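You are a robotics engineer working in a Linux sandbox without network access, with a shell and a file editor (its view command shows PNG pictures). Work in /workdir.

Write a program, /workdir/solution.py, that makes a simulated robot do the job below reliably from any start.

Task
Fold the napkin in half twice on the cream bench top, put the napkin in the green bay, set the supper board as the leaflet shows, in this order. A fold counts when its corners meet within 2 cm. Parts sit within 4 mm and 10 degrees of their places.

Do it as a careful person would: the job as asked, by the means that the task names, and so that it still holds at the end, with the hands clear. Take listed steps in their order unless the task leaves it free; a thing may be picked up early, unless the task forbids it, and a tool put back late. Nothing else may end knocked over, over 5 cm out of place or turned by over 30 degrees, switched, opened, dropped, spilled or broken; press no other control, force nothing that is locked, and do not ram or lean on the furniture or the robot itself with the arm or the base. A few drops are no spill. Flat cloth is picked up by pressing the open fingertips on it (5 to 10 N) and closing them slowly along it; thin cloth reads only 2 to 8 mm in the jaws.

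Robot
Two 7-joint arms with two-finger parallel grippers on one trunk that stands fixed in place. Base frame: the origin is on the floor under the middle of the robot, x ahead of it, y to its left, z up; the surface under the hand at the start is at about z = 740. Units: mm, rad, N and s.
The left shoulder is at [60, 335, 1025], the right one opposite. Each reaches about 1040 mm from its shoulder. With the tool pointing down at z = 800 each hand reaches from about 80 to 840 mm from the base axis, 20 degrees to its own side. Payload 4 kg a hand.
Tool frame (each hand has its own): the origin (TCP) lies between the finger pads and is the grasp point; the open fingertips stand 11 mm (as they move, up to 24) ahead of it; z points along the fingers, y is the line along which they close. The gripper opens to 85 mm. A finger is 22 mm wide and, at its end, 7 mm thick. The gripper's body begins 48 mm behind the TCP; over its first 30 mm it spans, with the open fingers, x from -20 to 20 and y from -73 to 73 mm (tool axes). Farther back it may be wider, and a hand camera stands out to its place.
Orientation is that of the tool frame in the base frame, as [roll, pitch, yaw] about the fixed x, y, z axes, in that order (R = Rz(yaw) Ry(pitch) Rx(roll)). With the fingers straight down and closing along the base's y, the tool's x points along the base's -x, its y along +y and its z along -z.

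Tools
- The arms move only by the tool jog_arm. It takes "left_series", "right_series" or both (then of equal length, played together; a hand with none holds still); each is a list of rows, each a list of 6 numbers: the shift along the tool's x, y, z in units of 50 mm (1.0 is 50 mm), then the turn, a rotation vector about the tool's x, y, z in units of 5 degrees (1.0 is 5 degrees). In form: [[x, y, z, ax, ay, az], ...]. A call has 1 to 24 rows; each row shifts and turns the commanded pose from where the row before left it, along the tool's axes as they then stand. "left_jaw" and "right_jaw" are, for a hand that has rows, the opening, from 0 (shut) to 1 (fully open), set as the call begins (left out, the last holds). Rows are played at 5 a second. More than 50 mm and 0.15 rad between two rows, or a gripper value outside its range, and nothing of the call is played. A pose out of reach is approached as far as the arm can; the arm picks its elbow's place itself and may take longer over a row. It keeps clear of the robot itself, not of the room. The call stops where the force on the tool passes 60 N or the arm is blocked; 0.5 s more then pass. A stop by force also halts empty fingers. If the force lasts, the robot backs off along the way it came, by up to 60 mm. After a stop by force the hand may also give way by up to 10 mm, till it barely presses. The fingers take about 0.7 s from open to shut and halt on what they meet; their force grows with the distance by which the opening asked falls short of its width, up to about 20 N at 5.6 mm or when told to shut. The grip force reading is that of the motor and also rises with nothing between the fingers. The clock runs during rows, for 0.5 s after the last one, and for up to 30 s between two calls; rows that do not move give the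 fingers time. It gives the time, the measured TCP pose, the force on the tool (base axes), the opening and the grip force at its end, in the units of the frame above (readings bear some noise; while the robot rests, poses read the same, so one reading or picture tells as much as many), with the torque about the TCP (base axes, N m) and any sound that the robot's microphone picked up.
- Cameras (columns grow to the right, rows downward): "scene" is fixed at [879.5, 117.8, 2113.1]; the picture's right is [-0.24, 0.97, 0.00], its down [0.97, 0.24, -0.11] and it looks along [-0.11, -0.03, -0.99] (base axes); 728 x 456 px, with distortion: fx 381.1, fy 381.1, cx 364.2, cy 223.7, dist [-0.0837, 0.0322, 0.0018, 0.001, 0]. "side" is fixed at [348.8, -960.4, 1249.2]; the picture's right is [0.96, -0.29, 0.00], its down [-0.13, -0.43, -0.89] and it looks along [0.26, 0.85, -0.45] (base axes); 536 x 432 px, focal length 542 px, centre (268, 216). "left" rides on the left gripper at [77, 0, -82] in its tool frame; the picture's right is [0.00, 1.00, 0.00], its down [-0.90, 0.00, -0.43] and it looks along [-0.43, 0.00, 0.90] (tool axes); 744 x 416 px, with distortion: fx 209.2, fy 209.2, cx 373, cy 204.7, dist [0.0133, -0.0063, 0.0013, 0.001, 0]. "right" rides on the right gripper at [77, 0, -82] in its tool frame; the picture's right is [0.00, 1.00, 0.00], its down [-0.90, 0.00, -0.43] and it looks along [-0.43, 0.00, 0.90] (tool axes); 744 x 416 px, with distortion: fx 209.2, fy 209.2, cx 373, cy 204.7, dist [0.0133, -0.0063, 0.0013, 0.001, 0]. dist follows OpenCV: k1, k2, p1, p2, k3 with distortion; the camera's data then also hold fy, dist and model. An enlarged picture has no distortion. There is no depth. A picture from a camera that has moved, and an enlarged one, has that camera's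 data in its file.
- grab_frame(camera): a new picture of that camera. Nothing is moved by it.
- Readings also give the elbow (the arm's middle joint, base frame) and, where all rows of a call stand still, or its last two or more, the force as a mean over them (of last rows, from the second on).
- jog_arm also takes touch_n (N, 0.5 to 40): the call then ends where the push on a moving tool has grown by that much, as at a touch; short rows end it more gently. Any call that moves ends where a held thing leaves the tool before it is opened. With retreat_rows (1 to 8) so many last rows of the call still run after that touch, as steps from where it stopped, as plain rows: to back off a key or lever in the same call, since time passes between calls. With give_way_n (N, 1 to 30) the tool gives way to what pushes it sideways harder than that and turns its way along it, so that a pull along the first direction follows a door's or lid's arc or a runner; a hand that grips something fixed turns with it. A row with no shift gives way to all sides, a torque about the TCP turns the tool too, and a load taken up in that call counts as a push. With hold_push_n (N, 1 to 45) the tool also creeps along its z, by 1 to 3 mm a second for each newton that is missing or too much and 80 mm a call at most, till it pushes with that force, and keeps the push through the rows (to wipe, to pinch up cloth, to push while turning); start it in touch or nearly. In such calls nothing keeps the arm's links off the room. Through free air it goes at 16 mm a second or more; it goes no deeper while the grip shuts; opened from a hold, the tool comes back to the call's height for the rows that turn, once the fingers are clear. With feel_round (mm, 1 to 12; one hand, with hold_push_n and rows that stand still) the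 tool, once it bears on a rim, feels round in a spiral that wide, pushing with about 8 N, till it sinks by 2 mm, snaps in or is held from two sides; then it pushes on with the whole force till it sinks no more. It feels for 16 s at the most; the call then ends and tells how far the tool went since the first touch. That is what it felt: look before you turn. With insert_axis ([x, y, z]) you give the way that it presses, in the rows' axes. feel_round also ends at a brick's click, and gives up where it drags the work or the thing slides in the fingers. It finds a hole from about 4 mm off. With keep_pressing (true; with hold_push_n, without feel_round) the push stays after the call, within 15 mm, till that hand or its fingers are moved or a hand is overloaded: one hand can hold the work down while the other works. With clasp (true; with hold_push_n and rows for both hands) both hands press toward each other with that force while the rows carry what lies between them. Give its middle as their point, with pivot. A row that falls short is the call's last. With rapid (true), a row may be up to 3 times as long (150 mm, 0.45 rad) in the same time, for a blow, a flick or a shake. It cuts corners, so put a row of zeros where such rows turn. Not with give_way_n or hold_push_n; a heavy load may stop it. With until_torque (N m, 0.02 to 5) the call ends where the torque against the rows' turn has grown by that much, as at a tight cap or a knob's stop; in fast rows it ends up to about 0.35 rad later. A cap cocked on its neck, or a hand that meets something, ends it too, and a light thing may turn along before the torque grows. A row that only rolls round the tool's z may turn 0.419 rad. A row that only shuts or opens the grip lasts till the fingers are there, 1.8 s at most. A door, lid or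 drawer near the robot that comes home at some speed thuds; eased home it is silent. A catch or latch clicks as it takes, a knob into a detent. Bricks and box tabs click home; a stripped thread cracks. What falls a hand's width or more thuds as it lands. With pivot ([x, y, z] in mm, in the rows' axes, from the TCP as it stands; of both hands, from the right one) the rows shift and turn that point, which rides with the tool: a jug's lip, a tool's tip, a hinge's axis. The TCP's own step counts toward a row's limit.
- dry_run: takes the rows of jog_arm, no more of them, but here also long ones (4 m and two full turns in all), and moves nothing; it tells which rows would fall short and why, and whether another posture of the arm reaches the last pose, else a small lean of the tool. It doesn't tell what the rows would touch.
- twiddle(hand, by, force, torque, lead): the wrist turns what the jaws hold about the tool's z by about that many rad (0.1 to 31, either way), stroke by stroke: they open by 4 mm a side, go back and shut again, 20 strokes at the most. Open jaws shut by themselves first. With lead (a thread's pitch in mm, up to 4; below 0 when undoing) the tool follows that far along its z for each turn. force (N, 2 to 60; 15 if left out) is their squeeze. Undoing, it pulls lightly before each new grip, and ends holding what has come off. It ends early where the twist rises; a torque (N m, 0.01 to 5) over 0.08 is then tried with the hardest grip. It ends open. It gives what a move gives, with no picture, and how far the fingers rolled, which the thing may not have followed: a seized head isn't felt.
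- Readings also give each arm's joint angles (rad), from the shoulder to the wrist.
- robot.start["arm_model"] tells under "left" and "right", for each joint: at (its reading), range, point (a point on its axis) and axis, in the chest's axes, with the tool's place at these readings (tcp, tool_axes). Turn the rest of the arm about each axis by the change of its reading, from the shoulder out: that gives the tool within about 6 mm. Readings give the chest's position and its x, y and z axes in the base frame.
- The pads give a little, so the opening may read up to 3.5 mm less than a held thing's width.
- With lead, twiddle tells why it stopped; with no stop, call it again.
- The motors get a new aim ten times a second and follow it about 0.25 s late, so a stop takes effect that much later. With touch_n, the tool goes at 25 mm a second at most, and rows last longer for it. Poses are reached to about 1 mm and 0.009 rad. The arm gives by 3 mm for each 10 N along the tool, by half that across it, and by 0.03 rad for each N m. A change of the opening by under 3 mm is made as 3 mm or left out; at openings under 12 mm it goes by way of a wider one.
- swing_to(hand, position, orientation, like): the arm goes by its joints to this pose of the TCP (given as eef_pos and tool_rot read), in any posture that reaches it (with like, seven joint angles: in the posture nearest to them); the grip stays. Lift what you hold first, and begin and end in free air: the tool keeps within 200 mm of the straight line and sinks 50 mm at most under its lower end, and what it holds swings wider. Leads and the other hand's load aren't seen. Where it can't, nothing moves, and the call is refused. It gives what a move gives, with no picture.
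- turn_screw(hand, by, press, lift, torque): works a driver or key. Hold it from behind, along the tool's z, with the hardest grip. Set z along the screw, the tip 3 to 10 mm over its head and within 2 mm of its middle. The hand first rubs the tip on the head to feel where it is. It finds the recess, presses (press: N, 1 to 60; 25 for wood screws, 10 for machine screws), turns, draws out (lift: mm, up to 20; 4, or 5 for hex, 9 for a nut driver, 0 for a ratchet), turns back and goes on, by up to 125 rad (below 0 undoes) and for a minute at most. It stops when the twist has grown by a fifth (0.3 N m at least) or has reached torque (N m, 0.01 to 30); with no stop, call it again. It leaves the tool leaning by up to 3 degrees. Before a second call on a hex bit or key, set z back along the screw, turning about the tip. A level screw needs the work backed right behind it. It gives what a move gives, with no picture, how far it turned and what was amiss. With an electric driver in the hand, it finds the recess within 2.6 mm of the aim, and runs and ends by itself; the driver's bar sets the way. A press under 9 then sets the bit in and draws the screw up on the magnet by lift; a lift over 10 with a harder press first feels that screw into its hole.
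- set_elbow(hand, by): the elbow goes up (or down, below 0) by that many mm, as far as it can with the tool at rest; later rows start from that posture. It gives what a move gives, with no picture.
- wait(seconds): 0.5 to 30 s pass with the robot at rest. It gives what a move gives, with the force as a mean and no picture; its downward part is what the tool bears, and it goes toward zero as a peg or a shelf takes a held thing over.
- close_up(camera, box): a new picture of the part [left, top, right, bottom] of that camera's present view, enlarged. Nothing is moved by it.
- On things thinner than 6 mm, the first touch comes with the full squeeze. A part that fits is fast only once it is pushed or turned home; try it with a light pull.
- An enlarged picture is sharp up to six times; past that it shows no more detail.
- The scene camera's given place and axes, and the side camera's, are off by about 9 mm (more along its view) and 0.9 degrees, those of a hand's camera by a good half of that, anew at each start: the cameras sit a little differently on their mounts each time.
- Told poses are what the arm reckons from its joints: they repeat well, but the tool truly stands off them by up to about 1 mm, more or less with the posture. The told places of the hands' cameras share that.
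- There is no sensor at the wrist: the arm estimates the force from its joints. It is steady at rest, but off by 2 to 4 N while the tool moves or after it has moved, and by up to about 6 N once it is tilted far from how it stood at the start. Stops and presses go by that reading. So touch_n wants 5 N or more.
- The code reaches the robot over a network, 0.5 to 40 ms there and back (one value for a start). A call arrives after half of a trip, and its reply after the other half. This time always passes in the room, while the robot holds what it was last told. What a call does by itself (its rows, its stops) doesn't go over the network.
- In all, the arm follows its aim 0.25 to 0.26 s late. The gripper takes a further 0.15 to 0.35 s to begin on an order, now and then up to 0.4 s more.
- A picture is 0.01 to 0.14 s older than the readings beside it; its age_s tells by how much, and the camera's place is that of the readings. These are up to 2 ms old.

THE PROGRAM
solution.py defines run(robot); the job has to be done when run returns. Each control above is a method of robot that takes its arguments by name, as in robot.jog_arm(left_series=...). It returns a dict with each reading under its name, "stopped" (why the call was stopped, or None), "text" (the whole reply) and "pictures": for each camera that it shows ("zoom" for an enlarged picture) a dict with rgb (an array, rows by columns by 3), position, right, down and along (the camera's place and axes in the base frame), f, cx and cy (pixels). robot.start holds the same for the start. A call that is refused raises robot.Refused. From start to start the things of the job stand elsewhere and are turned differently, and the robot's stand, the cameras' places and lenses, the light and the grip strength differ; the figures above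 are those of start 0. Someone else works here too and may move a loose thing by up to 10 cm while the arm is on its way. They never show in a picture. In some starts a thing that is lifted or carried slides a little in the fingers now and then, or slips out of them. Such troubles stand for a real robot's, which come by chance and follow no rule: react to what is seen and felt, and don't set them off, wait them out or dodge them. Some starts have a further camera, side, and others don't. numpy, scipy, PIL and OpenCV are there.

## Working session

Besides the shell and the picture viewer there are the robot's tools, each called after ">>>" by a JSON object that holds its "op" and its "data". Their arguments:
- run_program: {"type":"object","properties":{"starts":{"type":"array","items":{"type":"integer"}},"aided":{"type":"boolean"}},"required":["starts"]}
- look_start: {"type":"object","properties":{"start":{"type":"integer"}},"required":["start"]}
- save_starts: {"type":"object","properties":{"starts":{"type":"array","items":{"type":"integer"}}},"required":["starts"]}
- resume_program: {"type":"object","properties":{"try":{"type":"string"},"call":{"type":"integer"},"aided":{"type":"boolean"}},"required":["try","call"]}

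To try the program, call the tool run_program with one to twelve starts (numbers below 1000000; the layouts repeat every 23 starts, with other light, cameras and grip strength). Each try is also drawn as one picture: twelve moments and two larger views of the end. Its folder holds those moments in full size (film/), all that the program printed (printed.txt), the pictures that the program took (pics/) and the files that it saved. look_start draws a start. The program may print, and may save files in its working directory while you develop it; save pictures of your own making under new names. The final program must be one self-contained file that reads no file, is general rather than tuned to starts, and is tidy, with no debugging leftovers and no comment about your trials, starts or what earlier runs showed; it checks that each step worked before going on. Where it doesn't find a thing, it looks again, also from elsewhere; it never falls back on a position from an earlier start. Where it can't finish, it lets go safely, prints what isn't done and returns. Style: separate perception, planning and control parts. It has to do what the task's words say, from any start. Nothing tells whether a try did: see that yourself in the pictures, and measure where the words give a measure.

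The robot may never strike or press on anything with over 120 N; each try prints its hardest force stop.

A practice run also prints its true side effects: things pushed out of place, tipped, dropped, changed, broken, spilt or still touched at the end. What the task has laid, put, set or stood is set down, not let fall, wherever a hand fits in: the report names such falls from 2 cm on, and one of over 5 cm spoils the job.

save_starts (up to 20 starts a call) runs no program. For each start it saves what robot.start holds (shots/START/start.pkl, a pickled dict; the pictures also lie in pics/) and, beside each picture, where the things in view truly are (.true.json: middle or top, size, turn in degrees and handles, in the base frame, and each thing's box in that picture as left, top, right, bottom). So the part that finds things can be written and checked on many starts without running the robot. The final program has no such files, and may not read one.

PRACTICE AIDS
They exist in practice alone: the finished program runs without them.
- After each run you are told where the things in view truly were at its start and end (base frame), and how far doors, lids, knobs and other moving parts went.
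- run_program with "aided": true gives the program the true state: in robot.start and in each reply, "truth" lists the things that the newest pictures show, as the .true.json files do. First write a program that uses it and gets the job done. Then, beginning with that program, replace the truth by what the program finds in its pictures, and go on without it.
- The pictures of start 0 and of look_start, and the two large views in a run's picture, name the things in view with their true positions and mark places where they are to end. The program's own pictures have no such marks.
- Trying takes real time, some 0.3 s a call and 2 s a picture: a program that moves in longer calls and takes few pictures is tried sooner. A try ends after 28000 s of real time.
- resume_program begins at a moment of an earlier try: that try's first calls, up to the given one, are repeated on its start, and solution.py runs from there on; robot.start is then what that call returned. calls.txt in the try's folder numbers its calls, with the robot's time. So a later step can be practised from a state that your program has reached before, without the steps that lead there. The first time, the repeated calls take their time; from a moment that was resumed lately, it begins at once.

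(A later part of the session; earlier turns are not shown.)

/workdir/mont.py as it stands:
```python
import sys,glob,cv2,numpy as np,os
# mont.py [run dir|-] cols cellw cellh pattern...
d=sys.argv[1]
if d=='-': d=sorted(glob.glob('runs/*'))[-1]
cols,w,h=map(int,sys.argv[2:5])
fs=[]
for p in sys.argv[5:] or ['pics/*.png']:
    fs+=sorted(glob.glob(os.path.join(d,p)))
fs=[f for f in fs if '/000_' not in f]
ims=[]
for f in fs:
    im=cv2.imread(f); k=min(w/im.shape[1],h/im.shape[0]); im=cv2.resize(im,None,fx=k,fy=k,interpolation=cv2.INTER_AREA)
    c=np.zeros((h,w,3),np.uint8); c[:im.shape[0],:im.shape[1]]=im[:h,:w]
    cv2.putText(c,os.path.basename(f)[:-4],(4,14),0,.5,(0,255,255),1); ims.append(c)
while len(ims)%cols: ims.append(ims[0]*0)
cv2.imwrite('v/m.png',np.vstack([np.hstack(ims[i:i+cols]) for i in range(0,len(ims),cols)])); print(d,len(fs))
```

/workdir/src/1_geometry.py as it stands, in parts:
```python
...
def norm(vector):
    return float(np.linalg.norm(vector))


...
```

>>> {"op": "run_program", "data": {"starts": [4], "aided": true}}

```text
start 4: the program ran to its end; ended at 331 s after 328 calls; force stops 0; side effects: none; picture: runs/037_start4/film.png
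truly, at the start (base frame, mm): napkin middle [659.0, 286.0, 753.0], its own corners [[683.0, 293.0, 741.0], [741.0, 230.0, 741.0], [621.0, 135.0, 741.0], [571.0, 405.0, 741.0]], 40% lying open; cream bench top top [840.0, -20.0, 740.0], turned -90.0 degrees; green bay top [730.0, -90.0, 752.0], turned -90.0 degrees; milk bottle middle [618.0, -532.0, 786.0], turned -59.0 degrees; candle holder middle [546.0, -121.0, 757.0], turned -148.0 degrees; clementine middle [573.0, -230.0, 760.0], turned -22.0 degrees; mince pie middle [575.0, 68.0, 751.0], turned -61.0 degrees; mince pie middle [839.0, -514.0, 751.0], turned -5.0 degrees; candle middle [512.0, -244.0, 766.0], turned -45.0 degrees; candle ring middle [676.0, 72.0, 744.0], turned -100.0 degrees; carrot middle [679.0, -455.0, 749.0], turned -15.0 degrees; candle rest middle [555.0, -440.0, 748.0], turned -90.0 degrees; supper board middle [730.0, -190.0, 753.0], turned -90.0 degrees
truly, at the end (base frame, mm): napkin middle [659.0, 286.0, 753.0], its own corners [[683.0, 293.0, 741.0], [741.0, 230.0, 741.0], [621.0, 135.0, 741.0], [571.0, 405.0, 741.0]], 40% lying open; cream bench top top [840.0, -20.0, 740.0], turned -90.0 degrees; green bay top [730.0, -90.0, 752.0], turned -90.0 degrees; milk bottle middle [798.0, -240.0, 798.0], turned -35.0 degrees; candle holder middle [798.0, -349.0, 769.0], turned 176.0 degrees; clementine middle [765.0, -295.0, 772.0], turned -28.0 degrees; mince pie middle [717.0, -241.0, 763.0], turned -162.0 degrees; mince pie middle [718.0, -350.0, 763.0], turned 53.0 degrees; candle middle [798.0, -349.0, 796.0], turned -58.0 degrees; candle ring middle [798.0, -349.0, 790.0], turned -150.0 degrees; carrot middle [652.0, -296.0, 762.0], turned -89.0 degrees; candle rest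 middle [555.0, -440.0, 748.0], turned -90.0 degrees
```

```bash
cd /workdir && cut -c1-130 runs/037_start4/log.txt | grep -v -E 'refit|lift|approach' | head -60
```

```text
  hold 46.9 24.4 (array([ 0.3, -1.1,  0. ]), 0.68)
  held 46.9 [-1.5  0.   1. ] 0.0 0.75 ('true', array([-0.3,  1.3,  0.2]))
  held 46.9 [-0.4  0.6 -0.4] -0.0 0.78 ('true', array([-0.4,  1.7, -0.1]))
  held 46.9 [ 0.3 -0.  -0.4] -0.0 0.77 ('true', array([0. , 0.8, 0. ]))
  gap (0, 0) [ 0.4 -0.2 -0.1] [1.2, -1.4, 1.6]
clementine 82.0 True
  seated [-0.2  0.3  0. ] 0 1.0
   STOP 80 row 4 (right hand): the held thing left the tool; the commanded 
  hold 49.3 2.0 (array([ 0.1, -0.1,  0. ]), 0.95)
  held 49.3 [ 0.1 -0.   0.4] -0.0 0.99 ('true', array([0.3, 1.8, 0.5]))
  held 49.3 [-0.3  0.1  0.4] -0.3 0.97 ('true', array([ 1. ,  0.8, -0.1]))
  held 49.3 [-0.3  0.1  0.4] -0.4 0.95 ('true', array([ 0.9,  0.9, -0.3]))
  gap (0, 0) [ 0.1 -0.1 -1.9] [0.8, -0.2, 0.5]
mince pie 118.0 True
  seated [ 0.6 -0.8  0. ] 0 1.0
   STOP 117 row 4 (right hand): the held thing left the tool; the commanded 
   STOP 118 row 2 (right hand): the held thing left the tool; the commanded 
  hold 48.6 0.7 (array([ 1.3, -0.2,  0.5]), 0.97)
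  held 48.6 [-0.2 -0.3 -0. ] 0.1 0.98 ('true', array([0.6, 1.4, 0.4]))
  held 48.6 [ 0.2 -0.3  0.1] -0.1 0.99 ('true', array([-0.1,  1. ,  0.2]))
  held 48.6 [-0.  -0.1  0.1] -0.0 0.98 ('true', array([-0.1,  1.2, -0. ]))
  gap (0, 0) [ 0.1 -0.3 -1.4] [-0.3, -0.9, 1.8]
mince pie 154.2 True
  seated [0.7 0.1 0. ] -1 0.68
  hold 21.7 24.3 (array([-0.3, -1. ,  0.1]), 0.9)
  held 21.7 [-0.1 -0.1  0.2] -0.4 0.93 ('true', array([ 0.7,  0.9, -0.8]))
  held 21.7 [ 0.8  0.1 -2.3] 1.5 0.83 ('true', array([ 2. ,  0.2, -0.3]))
  held 21.7 [ 0.6  0.3 -2.2] 1.4 0.85 ('true', array([ 1.3,  0.3, -0.8]))
  gap (0, 0) [1.3 0.3 2.4] [0.8, -0.9, 4.2]
carrot 182.2 True
  seated [-0.3  3.1  0. ] 0 0.95
  hold 21.3 21.9 (array([-0.1, -0. , -0. ]), 0.88)
  held 21.3 [-0.2 -0.4  0.1] 0.2 0.92 ('true', array([-0.9,  0.5, -0.3]))
  held 21.3 [-0.4  0.1  0.4] 0.3 0.95 ('true', array([-0.7,  0.1, -0.4]))
  held 21.3 [-0.3  0.1  0.4] 0.4 0.93 ('true', array([-0.8,  0.3, -0.5]))
  gap (0, 0) [ 0.5 -0.   0.2] [0.3, -0.4, 0.7]
carrot 210.2 True
  seated [ 0.4 -0.5  0. ] 0 0.72
  hold 23.4 23.9 (array([ 0.4, -0.2,  0.1]), 0.87)
  held 23.4 [-0.1 -0.4 -0.1] 0.1 0.89 ('true', array([-0.1,  0.5, -0. ]))
  held 23.4 [ 0.2 -0.1 -0.9] -0.2 0.87 ('true', array([0.5, 0.9, 0.3]))
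  held 23.4 [-0.2 -0.4 -0.5] -0.4 0.86 ('true', array([0.4, 0.7, 0.2]))
  gap (0, 0) [0.3 0.8 0. ] [0.5, -1.2, 1.4]
candle holder 238.2 True
  seated [-0.8  0.1  0. ] 0 0.93
  hold 16.1 22.4 (array([-0. , -0.8,  0. ]), 0.73)
  held 16.1 [-0.1 -0.2 -0.1] -0.9 0.88 ('true', array([-0.1,  0.9, -0.3]))
  held 16.1 [-0.4 -0.1  2.3] -1.9 0.82 ('true', array([ 0.1,  1.1, -0.4]))
  held 16.1 [ 0.3 -0.1 -2.3] 1.8 0.9 ('true', array([ 1.1,  1.1, -2.5]))
  gap (0, 0) [0.  0.5 0.1] [0.7, -0.4, 1.8]
candle 266.6 True
  seated [-1.1  0.5  0. ] 0 0.77
  hold 31.5 23.7 (array([ 0.3, -1. ,  0.1]), 0.9)
  held 31.5 [-0.5  0.5 -0. ] -0.7 0.88 ('true', array([-0.7,  1.4,  0.2]))
  held 31.5 [-0.2  0.3 -0.3] -1.3 0.9 ('true', array([ 0.3,  1.7, -0.1]))
  held 31.5 [-0.3  0.3 -0.1] -1.4 0.89 ('true', array([-0.3,  1.4, -0.5]))
  gap (0, 0) [ 0.7 -0.3 -0.2] [-1.8, 0.2, 4.7]
candle ring 297.6 True
  seated [-0.7  1.   0. ] 0 0.75
  hold 30.8 22.3 (array([ 0. , -0.1,  0. ]), 0.82)
```

>>> {"op": "run_program", "data": {"starts": [6,8,9,11,12,13,14,15,19,20], "aided": true}}

```text
start 6: the program ran to its end; ended at 330 s after 318 calls; force stops 0; side effects: none; picture: runs/038_start6/film.png
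truly, at the start (base frame, mm): napkin middle [654.0, 384.0, 755.0], its own corners [[666.0, 423.0, 741.0], [736.0, 400.0, 748.0], [720.0, 277.0, 742.0], [533.0, 435.0, 741.0]], 34% lying open; cream bench top top [840.0, 130.0, 740.0], turned -90.0 degrees; green bay top [730.0, 60.0, 752.0], turned -90.0 degrees; milk bottle middle [773.0, -344.0, 786.0], turned 29.0 degrees; candle holder middle [575.0, 221.0, 757.0], turned -179.0 degrees; clementine middle [559.0, -67.0, 760.0], turned -16.0 degrees; mince pie middle [558.0, -204.0, 751.0], turned 167.0 degrees; mince pie middle [630.0, -401.0, 751.0], turned -57.0 degrees; candle middle [594.0, -136.0, 766.0], turned -63.0 degrees; candle ring middle [549.0, 19.0, 744.0], turned 142.0 degrees; carrot middle [648.0, -315.0, 749.0], turned -11.0 degrees; candle rest middle [555.0, -290.0, 748.0], turned -90.0 degrees; supper board middle [730.0, -40.0, 753.0], turned -90.0 degrees
truly, at the end (base frame, mm): napkin middle [654.0, 384.0, 755.0], its own corners [[666.0, 423.0, 741.0], [736.0, 400.0, 748.0], [720.0, 277.0, 742.0], [533.0, 435.0, 741.0]], 34% lying open; cream bench top top [840.0, 130.0, 740.0], turned -90.0 degrees; green bay top [730.0, 60.0, 752.0], turned -90.0 degrees; milk bottle middle [799.0, -91.0, 798.0], turned 46.0 degrees; candle holder middle [797.0, -200.0, 769.0], turned 115.0 degrees; clementine middle [765.0, -145.0, 772.0], turned -22.0 degrees; mince pie middle [718.0, -200.0, 763.0], turned -162.0 degrees; mince pie middle [719.0, -91.0, 763.0], turned 54.0 degrees; candle middle [797.0, -200.0, 796.0], turned -70.0 degrees; candle ring middle [797.0, -200.0, 790.0], turned 90.0 degrees; carrot middle [652.0, -145.0, 761.0], turned -90.0 degrees

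start 8: the program ran to its end; ended at 301 s after 288 calls; force stops 0; side effects: none; picture: runs/038_start8/film.png
truly, at the start (base frame, mm): napkin middle [660.0, 403.0, 755.0], its own corners [[689.0, 443.0, 741.0], [745.0, 377.0, 743.0], [669.0, 308.0, 741.0], [543.0, 480.0, 741.0]], 37% lying open; cream bench top top [840.0, 130.0, 740.0], turned -90.0 degrees; green bay top [730.0, 60.0, 752.0], turned -90.0 degrees; milk bottle middle [545.0, -205.0, 786.0], turned 152.0 degrees; candle holder middle [557.0, 162.0, 757.0], turned -35.0 degrees; clementine middle [516.0, -15.0, 760.0], turned 139.0 degrees; mince pie middle [545.0, -128.0, 751.0], turned -96.0 degrees; mince pie middle [637.0, -373.0, 751.0], turned 87.0 degrees; candle middle [595.0, 33.0, 766.0], turned 41.0 degrees; candle ring middle [528.0, 69.0, 744.0], turned 59.0 degrees; carrot middle [674.0, -282.0, 749.0], turned -3.0 degrees; candle rest middle [555.0, -290.0, 748.0], turned -90.0 degrees; supper board middle [730.0, -40.0, 753.0], turned -90.0 degrees
truly, at the end (base frame, mm): napkin middle [660.0, 403.0, 755.0], its own corners [[689.0, 443.0, 741.0], [745.0, 377.0, 743.0], [669.0, 308.0, 741.0], [543.0, 480.0, 741.0]], 37% lying open; cream bench top top [840.0, 130.0, 740.0], turned -90.0 degrees; green bay top [730.0, 60.0, 752.0], turned -90.0 degrees; milk bottle middle [798.0, -90.0, 798.0], turned 152.0 degrees; candle holder middle [798.0, -200.0, 769.0], turned -95.0 degrees; clementine middle [765.0, -145.0, 772.0], turned 121.0 degrees; mince pie middle [719.0, -90.0, 763.0], turned -90.0 degrees; mince pie middle [718.0, -200.0, 763.0], turned 126.0 degrees; candle middle [798.0, -200.0, 796.0], turned 35.0 degrees; candle ring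 middle [798.0, -201.0, 790.0], turned 29.0 degrees; carrot middle [652.0, -145.0, 761.0], turned -90.0 degrees

start 9: the program ran to its end; ended at 305 s after 295 calls; force stops 0; side effects: none; picture: runs/038_start9/film.png
truly, at the start (base frame, mm): napkin middle [692.0, 393.0, 757.0], its own corners [[718.0, 434.0, 741.0], [776.0, 372.0, 752.0], [712.0, 326.0, 741.0], [578.0, 474.0, 741.0]], 32% lying open; cream bench top top [840.0, 130.0, 740.0], turned -90.0 degrees; green bay top [730.0, 60.0, 752.0], turned -90.0 degrees; milk bottle middle [576.0, -398.0, 786.0], turned -138.0 degrees; candle holder middle [544.0, 67.0, 757.0], turned -37.0 degrees; clementine middle [568.0, -17.0, 760.0], turned -148.0 degrees; mince pie middle [576.0, -121.0, 751.0], turned 172.0 degrees; mince pie middle [695.0, -391.0, 751.0], turned -126.0 degrees; candle middle [843.0, -342.0, 766.0], turned 44.0 degrees; candle ring middle [605.0, 215.0, 744.0], turned 100.0 degrees; carrot middle [681.0, -294.0, 749.0], turned 10.0 degrees; candle rest middle [555.0, -290.0, 748.0], turned -90.0 degrees; supper board middle [730.0, -40.0, 753.0], turned -90.0 degrees
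truly, at the end (base frame, mm): napkin middle [692.0, 393.0, 757.0], its own corners [[718.0, 434.0, 741.0], [776.0, 372.0, 752.0], [712.0, 326.0, 741.0], [578.0, 474.0, 741.0]], 32% lying open; cream bench top top [840.0, 130.0, 740.0], turned -90.0 degrees; green bay top [730.0, 60.0, 752.0], turned -90.0 degrees; milk bottle middle [799.0, -90.0, 798.0], turned -115.0 degrees; candle holder middle [798.0, -201.0, 769.0], turned -97.0 degrees; clementine middle [765.0, -145.0, 772.0], turned -160.0 degrees; mince pie middle [718.0, -200.0, 763.0], turned -161.0 degrees; mince pie middle [718.0, -90.0, 763.0], turned -18.0 degrees; candle middle [797.0, -201.0, 796.0], turned 57.0 degrees; candle ring middle [796.0, -202.0, 790.0], turned 90.0 degrees; carrot middle [652.0, -145.0, 761.0], turned -90.0 degrees

start 11: the program ran to its end; ended at 344 s after 356 calls; force stops 0; side effects: none; picture: runs/038_start11/film.png
truly, at the start (base frame, mm): napkin middle [694.0, 276.0, 755.0], its own corners [[724.0, 315.0, 741.0], [779.0, 255.0, 745.0], [718.0, 152.0, 743.0], [599.0, 364.0, 741.0]], 33% lying open; cream bench top top [840.0, 30.0, 740.0], turned -90.0 degrees; green bay top [730.0, -40.0, 752.0], turned -90.0 degrees; milk bottle middle [604.0, -476.0, 786.0], turned 127.0 degrees; candle holder middle [582.0, -57.0, 757.0], turned 175.0 degrees; clementine middle [544.0, -134.0, 760.0], turned -94.0 degrees; mince pie middle [569.0, -215.0, 751.0], turned 65.0 degrees; mince pie middle [552.0, -315.0, 751.0], turned 88.0 degrees; candle middle [772.0, -388.0, 766.0], turned 94.0 degrees; candle ring middle [560.0, 22.0, 744.0], turned 45.0 degrees; carrot middle [710.0, -460.0, 749.0], turned 9.0 degrees; candle rest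 middle [555.0, -390.0, 748.0], turned -90.0 degrees; supper board middle [730.0, -140.0, 753.0], turned -90.0 degrees
truly, at the end (base frame, mm): napkin middle [694.0, 276.0, 755.0], its own corners [[724.0, 315.0, 741.0], [779.0, 255.0, 745.0], [718.0, 152.0, 743.0], [599.0, 364.0, 741.0]], 33% lying open; cream bench top top [840.0, 30.0, 740.0], turned -90.0 degrees; green bay top [730.0, -40.0, 752.0], turned -90.0 degrees; milk bottle middle [798.0, -191.0, 798.0], turned 150.0 degrees; candle holder middle [798.0, -300.0, 769.0], turned 133.0 degrees; clementine middle [766.0, -243.0, 774.0], turned -109.0 degrees; mince pie middle [719.0, -189.0, 763.0], turned -18.0 degrees; mince pie middle [718.0, -299.0, 763.0], turned 54.0 degrees; candle middle [798.0, -300.0, 796.0], turned 105.0 degrees; candle ring middle [798.0, -300.0, 790.0], turned 27.0 degrees; carrot middle [652.0, -245.0, 761.0], turned -90.0 degrees

start 12: the program ran to its end; ended at 372 s after 387 calls; force stops 0; side effects: none; picture: runs/038_start12/film.png
truly, at the start (base frame, mm): napkin middle [661.0, 313.0, 756.0], its own corners [[699.0, 333.0, 741.0], [721.0, 259.0, 745.0], [661.0, 201.0, 741.0], [578.0, 415.0, 741.0]], 32% lying open; cream bench top top [840.0, 30.0, 740.0], turned -90.0 degrees; green bay top [730.0, -40.0, 752.0], turned -90.0 degrees; milk bottle middle [887.0, -368.0, 786.0], turned 152.0 degrees; candle holder middle [542.0, -38.0, 757.0], turned 69.0 degrees; clementine middle [566.0, -192.0, 760.0], turned -112.0 degrees; mince pie middle [614.0, -462.0, 751.0], turned 16.0 degrees; mince pie middle [557.0, -276.0, 751.0], turned -27.0 degrees; candle middle [800.0, -379.0, 766.0], turned -31.0 degrees; candle ring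 middle [537.0, 49.0, 744.0], turned 36.0 degrees; carrot middle [656.0, -388.0, 749.0], turned 1.0 degrees; candle rest middle [555.0, -390.0, 748.0], turned -90.0 degrees; supper board middle [730.0, -140.0, 753.0], turned -90.0 degrees
truly, at the end (base frame, mm): napkin middle [661.0, 313.0, 756.0], its own corners [[699.0, 333.0, 741.0], [721.0, 259.0, 745.0], [661.0, 201.0, 741.0], [578.0, 415.0, 741.0]], 32% lying open; cream bench top top [840.0, 30.0, 740.0], turned -90.0 degrees; green bay top [730.0, -40.0, 752.0], turned -90.0 degrees; milk bottle middle [799.0, -191.0, 798.0], turned 165.0 degrees; candle holder middle [798.0, -300.0, 769.0], turned 21.0 degrees; clementine middle [765.0, -245.0, 772.0], turned -125.0 degrees; mince pie middle [719.0, -189.0, 763.0], turned -18.0 degrees; mince pie middle [717.0, -300.0, 763.0], turned -18.0 degrees; candle middle [798.0, -300.0, 796.0], turned -20.0 degrees; candle ring middle [799.0, -300.0, 790.0], turned 31.0 degrees; carrot middle [652.0, -244.0, 761.0], turned -90.0 degrees

start 13: the program ran to its end; ended at 319 s after 311 calls; force stops 0; side effects: none; picture: runs/038_start13/film.png
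truly, at the start (base frame, mm): napkin middle [662.0, 179.0, 755.0], its own corners [[688.0, 211.0, 741.0], [744.0, 184.0, 755.0], [686.0, 71.0, 741.0], [555.0, 270.0, 741.0]], 36% lying open; cream bench top top [840.0, -20.0, 740.0], turned -90.0 degrees; green bay top [730.0, -90.0, 752.0], turned -90.0 degrees; milk bottle middle [762.0, -494.0, 786.0], turned 173.0 degrees; candle holder middle [526.0, -106.0, 757.0], turned 55.0 degrees; clementine middle [568.0, -190.0, 760.0], turned 46.0 degrees; mince pie middle [555.0, -358.0, 751.0], turned 1.0 degrees; mince pie middle [650.0, -544.0, 751.0], turned 27.0 degrees; candle middle [574.0, -266.0, 766.0], turned 143.0 degrees; candle ring middle [516.0, 31.0, 744.0], turned 169.0 degrees; carrot middle [649.0, -446.0, 749.0], turned -3.0 degrees; candle rest middle [555.0, -440.0, 748.0], turned -90.0 degrees; supper board middle [730.0, -190.0, 753.0], turned -90.0 degrees
truly, at the end (base frame, mm): napkin middle [662.0, 179.0, 755.0], its own corners [[688.0, 211.0, 741.0], [744.0, 184.0, 755.0], [686.0, 71.0, 741.0], [555.0, 270.0, 741.0]], 36% lying open; cream bench top top [840.0, -20.0, 740.0], turned -90.0 degrees; green bay top [730.0, -90.0, 752.0], turned -90.0 degrees; milk bottle middle [797.0, -241.0, 798.0], turned -169.0 degrees; candle holder middle [798.0, -351.0, 769.0], turned 18.0 degrees; clementine middle [765.0, -295.0, 772.0], turned 16.0 degrees; mince pie middle [718.0, -240.0, 763.0], turned -18.0 degrees; mince pie middle [718.0, -350.0, 763.0], turned 126.0 degrees; candle middle [799.0, -351.0, 796.0], turned 137.0 degrees; candle ring middle [799.0, -351.0, 790.0], turned 149.0 degrees; carrot middle [652.0, -296.0, 761.0], turned -90.0 degrees; candle rest middle [555.0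, -440.0, 748.0], turned -90.0 degrees

start 14: the program ran to its end; ended at 384 s after 378 calls; force stops 0; side effects: none; picture: runs/038_start14/film.png
truly, at the start (base frame, mm): napkin middle [694.0, 251.0, 756.0], its own corners [[720.0, 286.0, 741.0], [774.0, 223.0, 747.0], [716.0, 141.0, 741.0], [591.0, 336.0, 741.0]], 36% lying open; cream bench top top [840.0, 30.0, 740.0], turned -90.0 degrees; green bay top [730.0, -40.0, 752.0], turned -90.0 degrees; milk bottle middle [871.0, -485.0, 786.0], turned -128.0 degrees; candle holder middle [554.0, -31.0, 757.0], turned -26.0 degrees; clementine middle [560.0, -184.0, 760.0], turned -33.0 degrees; mince pie middle [750.0, -488.0, 751.0], turned 84.0 degrees; mince pie middle [547.0, -307.0, 751.0], turned 68.0 degrees; candle middle [859.0, -392.0, 766.0], turned 101.0 degrees; candle ring middle [519.0, 95.0, 744.0], turned -33.0 degrees; carrot middle [756.0, -383.0, 749.0], turned -1.0 degrees
truly, at the end (base frame, mm): napkin middle [694.0, 251.0, 756.0], its own corners [[720.0, 286.0, 741.0], [774.0, 223.0, 747.0], [716.0, 141.0, 741.0], [591.0, 336.0, 741.0]], 36% lying open; cream bench top top [840.0, 30.0, 740.0], turned -90.0 degrees; green bay top [730.0, -40.0, 752.0], turned -90.0 degrees; milk bottle middle [799.0, -190.0, 798.0], turned -110.0 degrees; candle holder middle [798.0, -300.0, 769.0], turned -62.0 degrees; clementine middle [765.0, -245.0, 772.0], turned -45.0 degrees; mince pie middle [719.0, -299.0, 763.0], turned -161.0 degrees; mince pie middle [718.0, -190.0, 763.0], turned -18.0 degrees; candle middle [797.0, -300.0, 796.0], turned 107.0 degrees; candle ring middle [797.0, -300.0, 790.0], turned -90.0 degrees; carrot middle [652.0, -243.0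, 761.0], turned -90.0 degrees

start 15: the program ran to its end; ended at 479 s after 431 calls; force stops 0; side effects: none; picture: runs/038_start15/film.png
truly, at the start (base frame, mm): napkin middle [678.0, 380.0, 755.0], its own corners [[689.0, 426.0, 741.0], [766.0, 390.0, 741.0], [739.0, 265.0, 741.0], [550.0, 437.0, 741.0]], 35% lying open; cream bench top top [840.0, 130.0, 740.0], turned -90.0 degrees; green bay top [739.0, -119.0, 752.0], turned 85.0 degrees; milk bottle middle [865.0, -383.0, 786.0], turned -39.0 degrees; candle holder middle [581.0, 87.0, 757.0], turned -80.0 degrees; clementine middle [540.0, -89.0, 760.0], turned -168.0 degrees; mince pie middle [696.0, -371.0, 751.0], turned 137.0 degrees; mince pie middle [575.0, -176.0, 751.0], turned -79.0 degrees; candle middle [511.0, -29.0, 766.0], turned -147.0 degrees; candle ring middle [562.0, 232.0, 744.0], turned -71.0 degrees; carrot middle [727.0, -264.0, 749.0], turned 0.0 degrees; candle rest middle [555.0, -290.0, 748.0], turned -90.0 degrees; supper board middle [748.0, -19.0, 753.0], turned 85.0 degrees
truly, at the end (base frame, mm): napkin middle [678.0, 380.0, 755.0], its own corners [[689.0, 426.0, 741.0], [766.0, 390.0, 741.0], [739.0, 265.0, 741.0], [550.0, 437.0, 741.0]], 35% lying open; cream bench top top [840.0, 130.0, 740.0], turned -90.0 degrees; green bay top [737.0, -119.0, 752.0], turned 85.0 degrees; milk bottle middle [681.0, 36.0, 798.0], turned -10.0 degrees; candle holder middle [690.0, 146.0, 769.0], turned -79.0 degrees; clementine middle [719.0, 89.0, 772.0], turned -148.0 degrees; mince pie middle [760.0, 30.0, 763.0], turned -130.0 degrees; mince pie middle [770.0, 140.0, 763.0], turned -59.0 degrees; candle middle [689.0, 146.0, 796.0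], turned -129.0 degrees; candle ring middle [689.0, 147.0, 790.0], turned -94.0 degrees; carrot middle [833.0, 79.0, 761.0], turned 84.0 degrees

start 19: the program ran to its end; ended at 381 s after 399 calls; force stops 0; side effects: none; picture: runs/038_start19/film.png
truly, at the start (base frame, mm): napkin middle [673.0, -253.0, 755.0], its own corners [[713.0, -270.0, 741.0], [672.0, -335.0, 744.0], [583.0, -325.0, 741.0], [705.0, -115.0, 743.0]], 33% lying open; cream bench top top [615.0, -573.0, 740.0], turned -135.0 degrees; green bay top [488.0, -544.0, 752.0], turned -135.0 degrees; milk bottle middle [234.0, -914.0, 786.0], turned 90.0 degrees; candle holder middle [387.0, -404.0, 757.0], turned -137.0 degrees; clementine middle [302.0, -497.0, 760.0], turned -101.0 degrees; mince pie middle [97.0, -780.0, 751.0], turned -143.0 degrees; mince pie middle [205.0, -598.0, 751.0], turned -124.0 degrees; candle middle [335.0, -950.0, 766.0], turned -99.0 degrees; candle ring middle [519.0, -333.0, 744.0], turned 3.0 degrees; carrot middle [244.0, -808.0, 749.0], turned -32.0 degrees; candle rest middle [117.0, -668.0, 748.0], turned -135.0 degrees
truly, at the end (base frame, mm): napkin middle [673.0, -253.0, 755.0], its own corners [[713.0, -270.0, 741.0], [672.0, -335.0, 744.0], [583.0, -325.0, 741.0], [705.0, -115.0, 743.0]], 33% lying open; cream bench top top [615.0, -573.0, 740.0], turned -135.0 degrees; green bay top [488.0, -544.0, 752.0], turned -135.0 degrees; milk bottle middle [234.0, -913.0, 786.0], turned 91.0 degrees; candle holder middle [351.0, -776.0, 769.0], turned 143.0 degrees; clementine middle [368.0, -714.0, 772.0], turned -116.0 degrees; mince pie middle [373.0, -642.0, 763.0], turned -135.0 degrees; mince pie middle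 [296.0, -719.0, 763.0], turned -135.0 degrees; candle middle [351.0, -776.0, 796.0], turned -48.0 degrees; candle ring middle [351.0, -775.0, 790.0], turned -75.0 degrees; carrot middle [287.0, -634.0, 761.0], turned -135.0 degrees; supper board middle [417.0, -615.0, 753.0], turned -135.0 degrees; candle rest middle [117.0, -668.0, 748.0], turned -135.0 degrees
the milk bottle could not be set in its place

start 20: the program ran to its end; ended at 352 s after 350 calls; force stops 0; side effects: none; picture: runs/038_start20/film.png
truly, at the start (base frame, mm): napkin middle [271.0, 755.0, 755.0], its own corners [[268.0, 787.0, 741.0], [343.0, 790.0, 741.0], [352.0, 726.0, 741.0], [134.0, 715.0, 741.0]], 34% lying open; cream bench top top [538.0, 650.0, 740.0], turned -45.0 degrees; green bay top [509.0, 523.0, 752.0], turned -45.0 degrees; milk bottle middle [853.0, 280.0, 786.0], turned -74.0 degrees; candle holder middle [394.0, 418.0, 757.0], turned -51.0 degrees; clementine middle [457.0, 303.0, 760.0], turned -57.0 degrees; mince pie middle [801.0, 138.0, 751.0], turned -145.0 degrees; mince pie middle [539.0, 239.0, 751.0], turned -28.0 degrees; candle middle [716.0, 117.0, 766.0], turned 134.0 degrees; candle ring middle [382.0, 347.0, 744.0], turned -43.0 degrees; carrot middle [766.0, 202.0, 749.0], turned 48.0 degrees; supper board middle [580.0, 452.0, 753.0], turned -45.0 degrees; candle rest middle [633.0, 152.0, 748.0], turned -45.0 degrees
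truly, at the end (base frame, mm): napkin middle [271.0, 755.0, 755.0], its own corners [[268.0, 787.0, 741.0], [343.0, 790.0, 741.0], [352.0, 726.0, 741.0], [134.0, 715.0, 741.0]], 34% lying open; cream bench top top [538.0, 650.0, 740.0], turned -45.0 degrees; green bay top [509.0, 523.0, 752.0], turned -45.0 degrees; milk bottle middle [663.0, 465.0, 798.0], turned -53.0 degrees; candle holder middle [742.0, 387.0, 769.0], turned -61.0 degrees; clementine middle [679.0, 403.0, 772.0], turned -42.0 degrees; mince pie middle [607.0, 410.0, 763.0], turned -117.0 degrees; mince pie middle [685.0, 332.0, 763.0], turned -45.0 degrees; candle middle [741.0, 387.0, 796.0], turned -178.0 degrees; candle ring middle [741.0, 387.0, 790.0], turned -44.0 degrees; carrot middle [599.0, 324.0, 762.0], turned -45.0 degrees
```

```bash
cd /workdir; cd runs; for s in 6 8 9 11 12 13 14 15 19 20; do echo == $s; python - <<E
import re,numpy as np
for l in open('038_start$s/log.txt'):
    l=l.replace('array','').replace("'true', ",'T').rstrip()
    w=l.split()
    if w[0]=='held':
        v=[float(x) for x in re.findall(r'-?\d+\.?\d*',l)]
        if len(v)>8 and (np.linalg.norm(v[6:9])>2.6 or np.linalg.norm(np.array(v[1:4])-v[6:9])>3.4): print(l[:110])
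    elif w[0]=='gap':
        if '(0, 0)' not in l or abs(float(re.findall(r'-?\d+\.?\d*',l)[4]))>2.7: print(l[:80])
    elif w[0]=='seated':
        v=[float(x) for x in re.findall(r'-?\d+\.?\d*',l)]
        if np.linalg.norm(v[:3])>2 or abs(v[3])>4: print(l)
    elif w[0]=='refit':
        if '(12' in l: print(l)
    elif 'lost' in l or 'failed' in l or 'False' in l or ('STOP' in l and 'left the' not in l) or ('hold ' in l and 'None' in l): print(l[:110])
E
done
```

```text
== 6
  pick failed None 67.5 [-0.4 -0.8 24.3]
  gap (0, 0) [0.5 0.2 2.8] [0.0, 0.1, 1.8]
== 8
== 9
== 11
  lost 39.2 True
clementine 76.4 False
  held 45.1 [-1.6 -0.1  2. ] -0.0 0.52 (T([ 1.6,  1.7, -2.5]))
  held 45.1 [ 2.3 -0.3 -0.9] 0.0 0.57 (T([ 2.3,  1.2, -2.3]))
  held 45.1 [ 0.1 -0.1 -0.1] 0.0 0.55 (T([-0.1,  1.8, -1.9]))
  seated [-4.1 -0.2  0. ] 0 0.73
  held 45.6 [-0.1  0.2 -0.3] 0.0 0.62 (T([ 2.1,  0. , -2.6]))
  held 45.6 [-2.7 -1.1  2.5] 0.0 0.55 (T([ 2.3,  0.4, -2.3]))
  held 45.6 [ 0.4 -0.  -0.4] 0.0 0.58 (T([ 4.8,  1. , -5. ]))
  seated [-2.3  1.2  0. ] 0 0.8
  held 15.7 [-0.2  0.2  1.9] -0.5 0.82 (T([-0.5, -1. ,  2.5]))
== 12
  held 20.8 [ 0.1 -0.1 -0.4] 0.2 0.87 (T([-0.3, -0.4,  3. ]))
  gap (0, 0) [0.1 0.2 3.9] [-1.6, 0.1, 1.6]
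  gap (0, 0) [-0.   0.2  3.7] [-1.9, -1.1, 1.1]
  gap (1, 0) [0.7 0.1 3.7] [-1.7, -1.0, 3.2]
  gap (-1, 0) [0.5 0.2 3.9] [-1.4, -0.9, 1.9]
  gap (0, 1) [0.2 0.1 4.1] [-2.3, -1.5, 1.0]
  gap (0, -1) [-0.   0.6  3.7] [-3.1, -1.0, 3.6]
  gap (2, 0) [0.5 0.2 3.7] [-0.7, -0.8, 2.7]
  gap (-2, 0) [0.6 0.1 3.7] [-2.5, -0.4, 0.5]
  gap (0, 0) [0.4 0.3 3.7] [-0.6, -0.6, 1.2]
  lost 21.2 True
milk bottle 341.5 False
== 13
  pick failed None 67.2 [-0.8 -0.3 25.3]
== 14
  pick failed None 67.3 [-0.1 -0.  24.9]
  gap (0, 0) [0.3 0.  4.4] [-0.5, -1.1, 1.7]
  gap (0, 0) [-0.4 -0.2  4.6] [-0.9, -1.3, 1.5]
  gap (1, 0) [-0.4 -0.1  4.9] [-0.4, -2.1, 1.2]
  gap (-1, 0) [-0.2 -0.   4.7] [0.5, -1.3, 1.3]
  gap (0, 1) [0.  0.5 4.9] [-0.9, -1.3, 1.1]
  gap (0, -1) [ 0.5 -0.   4.8] [-0.2, -1.0, 1.7]
  gap (2, 0) [-0.3 -0.5  4.8] [-0.7, -1.8, 1.9]
  gap (-2, 0) [0.1 0.3 4.5] [-0.3, 0.3, 1.6]
  held 20.7 [-0.3  0.3 -0. ] 0.1 0.87 (T([-1.7,  1.1,  2.1]))
  gap (0, 0) [0.  0.3 4.5] [-1.4, -0.5, 1.7]
  seated [-2.1  0.   0. ] 0 0.98
== 15
  gap (0, 0) [ 0.1  0.1 -3. ] [0.7, -1.6, 0.4]
  held 20.4 [5.3 0.7 2.5] -15.5 0.75 (T([ 0.5,  0.4, -0.4]))
  held 20.4 [-0.8 -0.3  0.3] 0.5 0.72 (T([-4.5, -1. , -3.5]))
  refit (12, 6, 3, 2) 88 [ 0.6 -0.2  0. ]
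  gap (0, 0) [0.6 0.3 3. ] [-0.4, -1.2, -1.5]
  held 20.4 [-2.7 -0.4  2.1] -5.5 0.75 (T([-6. , -1.1, -1.3]))
  seated [-5.6 -2.9  0. ] 1 0.78
  refit (12, 6, 3, 2) 74 [-1.7 -0.4  0. ]
  seated [0.2 2.7 0. ] -1 0.78
  refit (12, 6, 3, 2) 121 [-3.5  0.6  0. ]
  seated [1.4 0.3 0. ] -16 0.72
  lost 21.2 True
milk bottle 405.9 False
  lost 21.2 True
milk bottle 428.4 False
== 19
  pick failed None 67.5 [-0.4  0.7 25.2]
  refit (12, 6, 3, 2) 68 [0.3 1.  0. ]
  hold 30.3 22.6 None
  pick failed [ 0.2 -0.4  0. ] 30.3 [-0.  -0.5 -0.1]
  hold 30.3 21.5 None
  pick failed [ 0.  -0.1  0. ] 30.3 [ 0.1  0.3 -0.5]
  hold 30.3 21.3 None
  pick failed [ 0.1 -0.1  0. ] 30.3 [-0.   0.3  0.3]
  hold 30.3 23.9 None
  pick failed [ 0.4 -0.1  0. ] 30.3 [ 0.1 -0.1  0.3]
  hold 30.3 22.0 None
  pick failed [0.  0.2 0. ] 30.3 [ 0.7 -0.6  0.3]
  hold 30.3 21.2 None
  pick failed [ 0.2 -0.3  0. ] 30.3 [-0.   0.  -0.1]
  hold 30.3 21.1 None
  pick failed [ 0.2 -0.1  0. ] 30.3 [-0.2 -0.3 -0.9]
== 20
  gap (0, 0) [ 0.4 -0.3  4.4] [-1.8, 1.1, 0.4]
  held 20.3 [ 0.1  0.  -0. ] 0.1 0.85 (T([-1.8,  0. ,  2.4]))
  gap (0, 0) [ 0.4 -0.3  4.3] [0.1, 0.5, 0.4]
  gap (1, 0) [-0.6 -0.3  4.2] [-0.8, 0.0, 0.2]
  gap (-1, 0) [-0.6 -0.7  4.3] [-0.5, 0.2, -1.2]
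  gap (0, 1) [0.8 0.4 4.1] [-0.5, 1.0, 0.0]
  gap (0, -1) [-1.2 -0.6  4. ] [-0.3, -0.1, 0.0]
  gap (2, 0) [-0.4 -0.3  5.2] [0.9, 1.5, 2.4]
  gap (-2, 0) [-0.6  0.4  5. ] [0.7, 1.6, 1.9]
  held 20.3 [-0.1  0.4  0.1] -0.4 0.87 (T([-2.2,  0.9,  1.7]))
  gap (0, 0) [-0.  -0.2  4.3] [-0.1, 1.4, 1.0]
  refit (12, 6, 3, 2) 75 [-2.5  0.9  0. ]
  held 30.8 [ 0.1  0.1 -3.8] 0.2 0.86 (T([-1.5, -0.7, -3.6]))
```

```bash
cd /workdir/runs; python - <<'E'
import re,glob,numpy as np
np.set_printoptions(precision=1,suppress=True)
for f in sorted(glob.glob('03[78]_*/log.txt')):
    name=None
    for l in open(f):
        w=l.split()
        if w[0]=='approach': name=' '.join(w[1:3])
        if w[0]=='hold': acc=np.zeros(3); k=0
        if w[0]=='held':
            v=np.array([float(x) for x in re.findall(r'-?\d+\.?\d*',l)])
            if len(v)<9: continue
            t=v[6:9]+acc; k+=1
            if np.linalg.norm(t*[1,.5,1])>2.2: print(f[4:11],name,k,'true',t,'seen',v[1:4]+acc,v[4],v[5])
            sl=np.array([-.6,0,.8])
            if np.linalg.norm(np.cross(v[1:4],sl))>.8 or abs(v[4])>3.4: acc=acc+v[1:4]
E
cd ..; ls runs/038_start11/pics/*.png | sed -n '14,40p' | xargs -n1 basename | tr '\n' ' '; ls runs/038_start19/pics/*.png | tail -2
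```

```text
start11 clementine right 1 true [ 1.6  1.7 -2.5] seen [-1.6 -0.1  2. ] -0.0 0.52
start11 clementine right 2 true [ 2.3  1.2 -2.3] seen [ 2.3 -0.3 -0.9] 0.0 0.57
start11 clementine right 3 true [ 2.2  1.5 -2.8] seen [ 2.4 -0.4 -1. ] 0.0 0.55
start11 clementine right 1 true [ 2.1  0.  -2.6] seen [-0.1  0.2 -0.3] 0.0 0.62
start11 clementine right 2 true [ 2.3  0.4 -2.3] seen [-2.7 -1.1  2.5] 0.0 0.55
start11 clementine right 3 true [ 2.1 -0.1 -2.5] seen [-2.3 -1.1  2.1] 0.0 0.58
start11 candle right 2 true [-0.5 -1.   2.5] seen [-0.2  0.2  1.9] -0.5 0.82
start20 carrot left 3 true [ 0.5 -1.1 -3.3] seen [ 2.6 -1.6 -4.6] 2.7 0.85
start20 carrot left 4 true [ 0.8 -1.6 -2.2] seen [ 2.7 -1.6 -4.6] 0.1 0.85
start20 carrot left 5 true [ 0.4 -0.7 -2.9] seen [ 2.5 -1.2 -4.5] -0.4 0.87
start20 candle ring 2 true [-1.5 -0.7 -3.6] seen [ 0.1  0.1 -3.8] 0.2 0.86
start20 candle ring 3 true [-1.8 -0.6 -3. ] seen [ 0.2  0.3 -3.6] 0.3 0.84
040_zoom.png 043_zoom.png 044_zoom.png 049_zoom.png 054_zoom.png 057_zoom.png 061_zoom.png 067_zoom.png 070_zoom.png 071_zoom.png 074_zoom.png 078_zoom.png 079_zoom.png 083_zoom.png 088_zoom.png 091_zoom.png 095_zoom.png 098_zoom.png 099_zoom.png 109_zoom.png 113_zoom.png 114_zoom.png 118_zoom.png 123_zoom.png 126_zoom.png 130_zoom.png 133_zoom.png runs/038_start19/pics/428_zoom.png
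runs/038_start19/pics/432_zoom.png
```

```bash
cd /workdir; rm -f /tmp/a/*; for n in 044 054 057 070 071 078 079 088 109 133; do cp runs/038_start11/pics/${n}_zoom.png /tmp/a/a$n.png; done; cp runs/038_start19/pics/4{28,32}_zoom.png /tmp/a/; python mont.py /tmp/a 4 380 214 '*.png'
```

```text
/tmp/a 12
```

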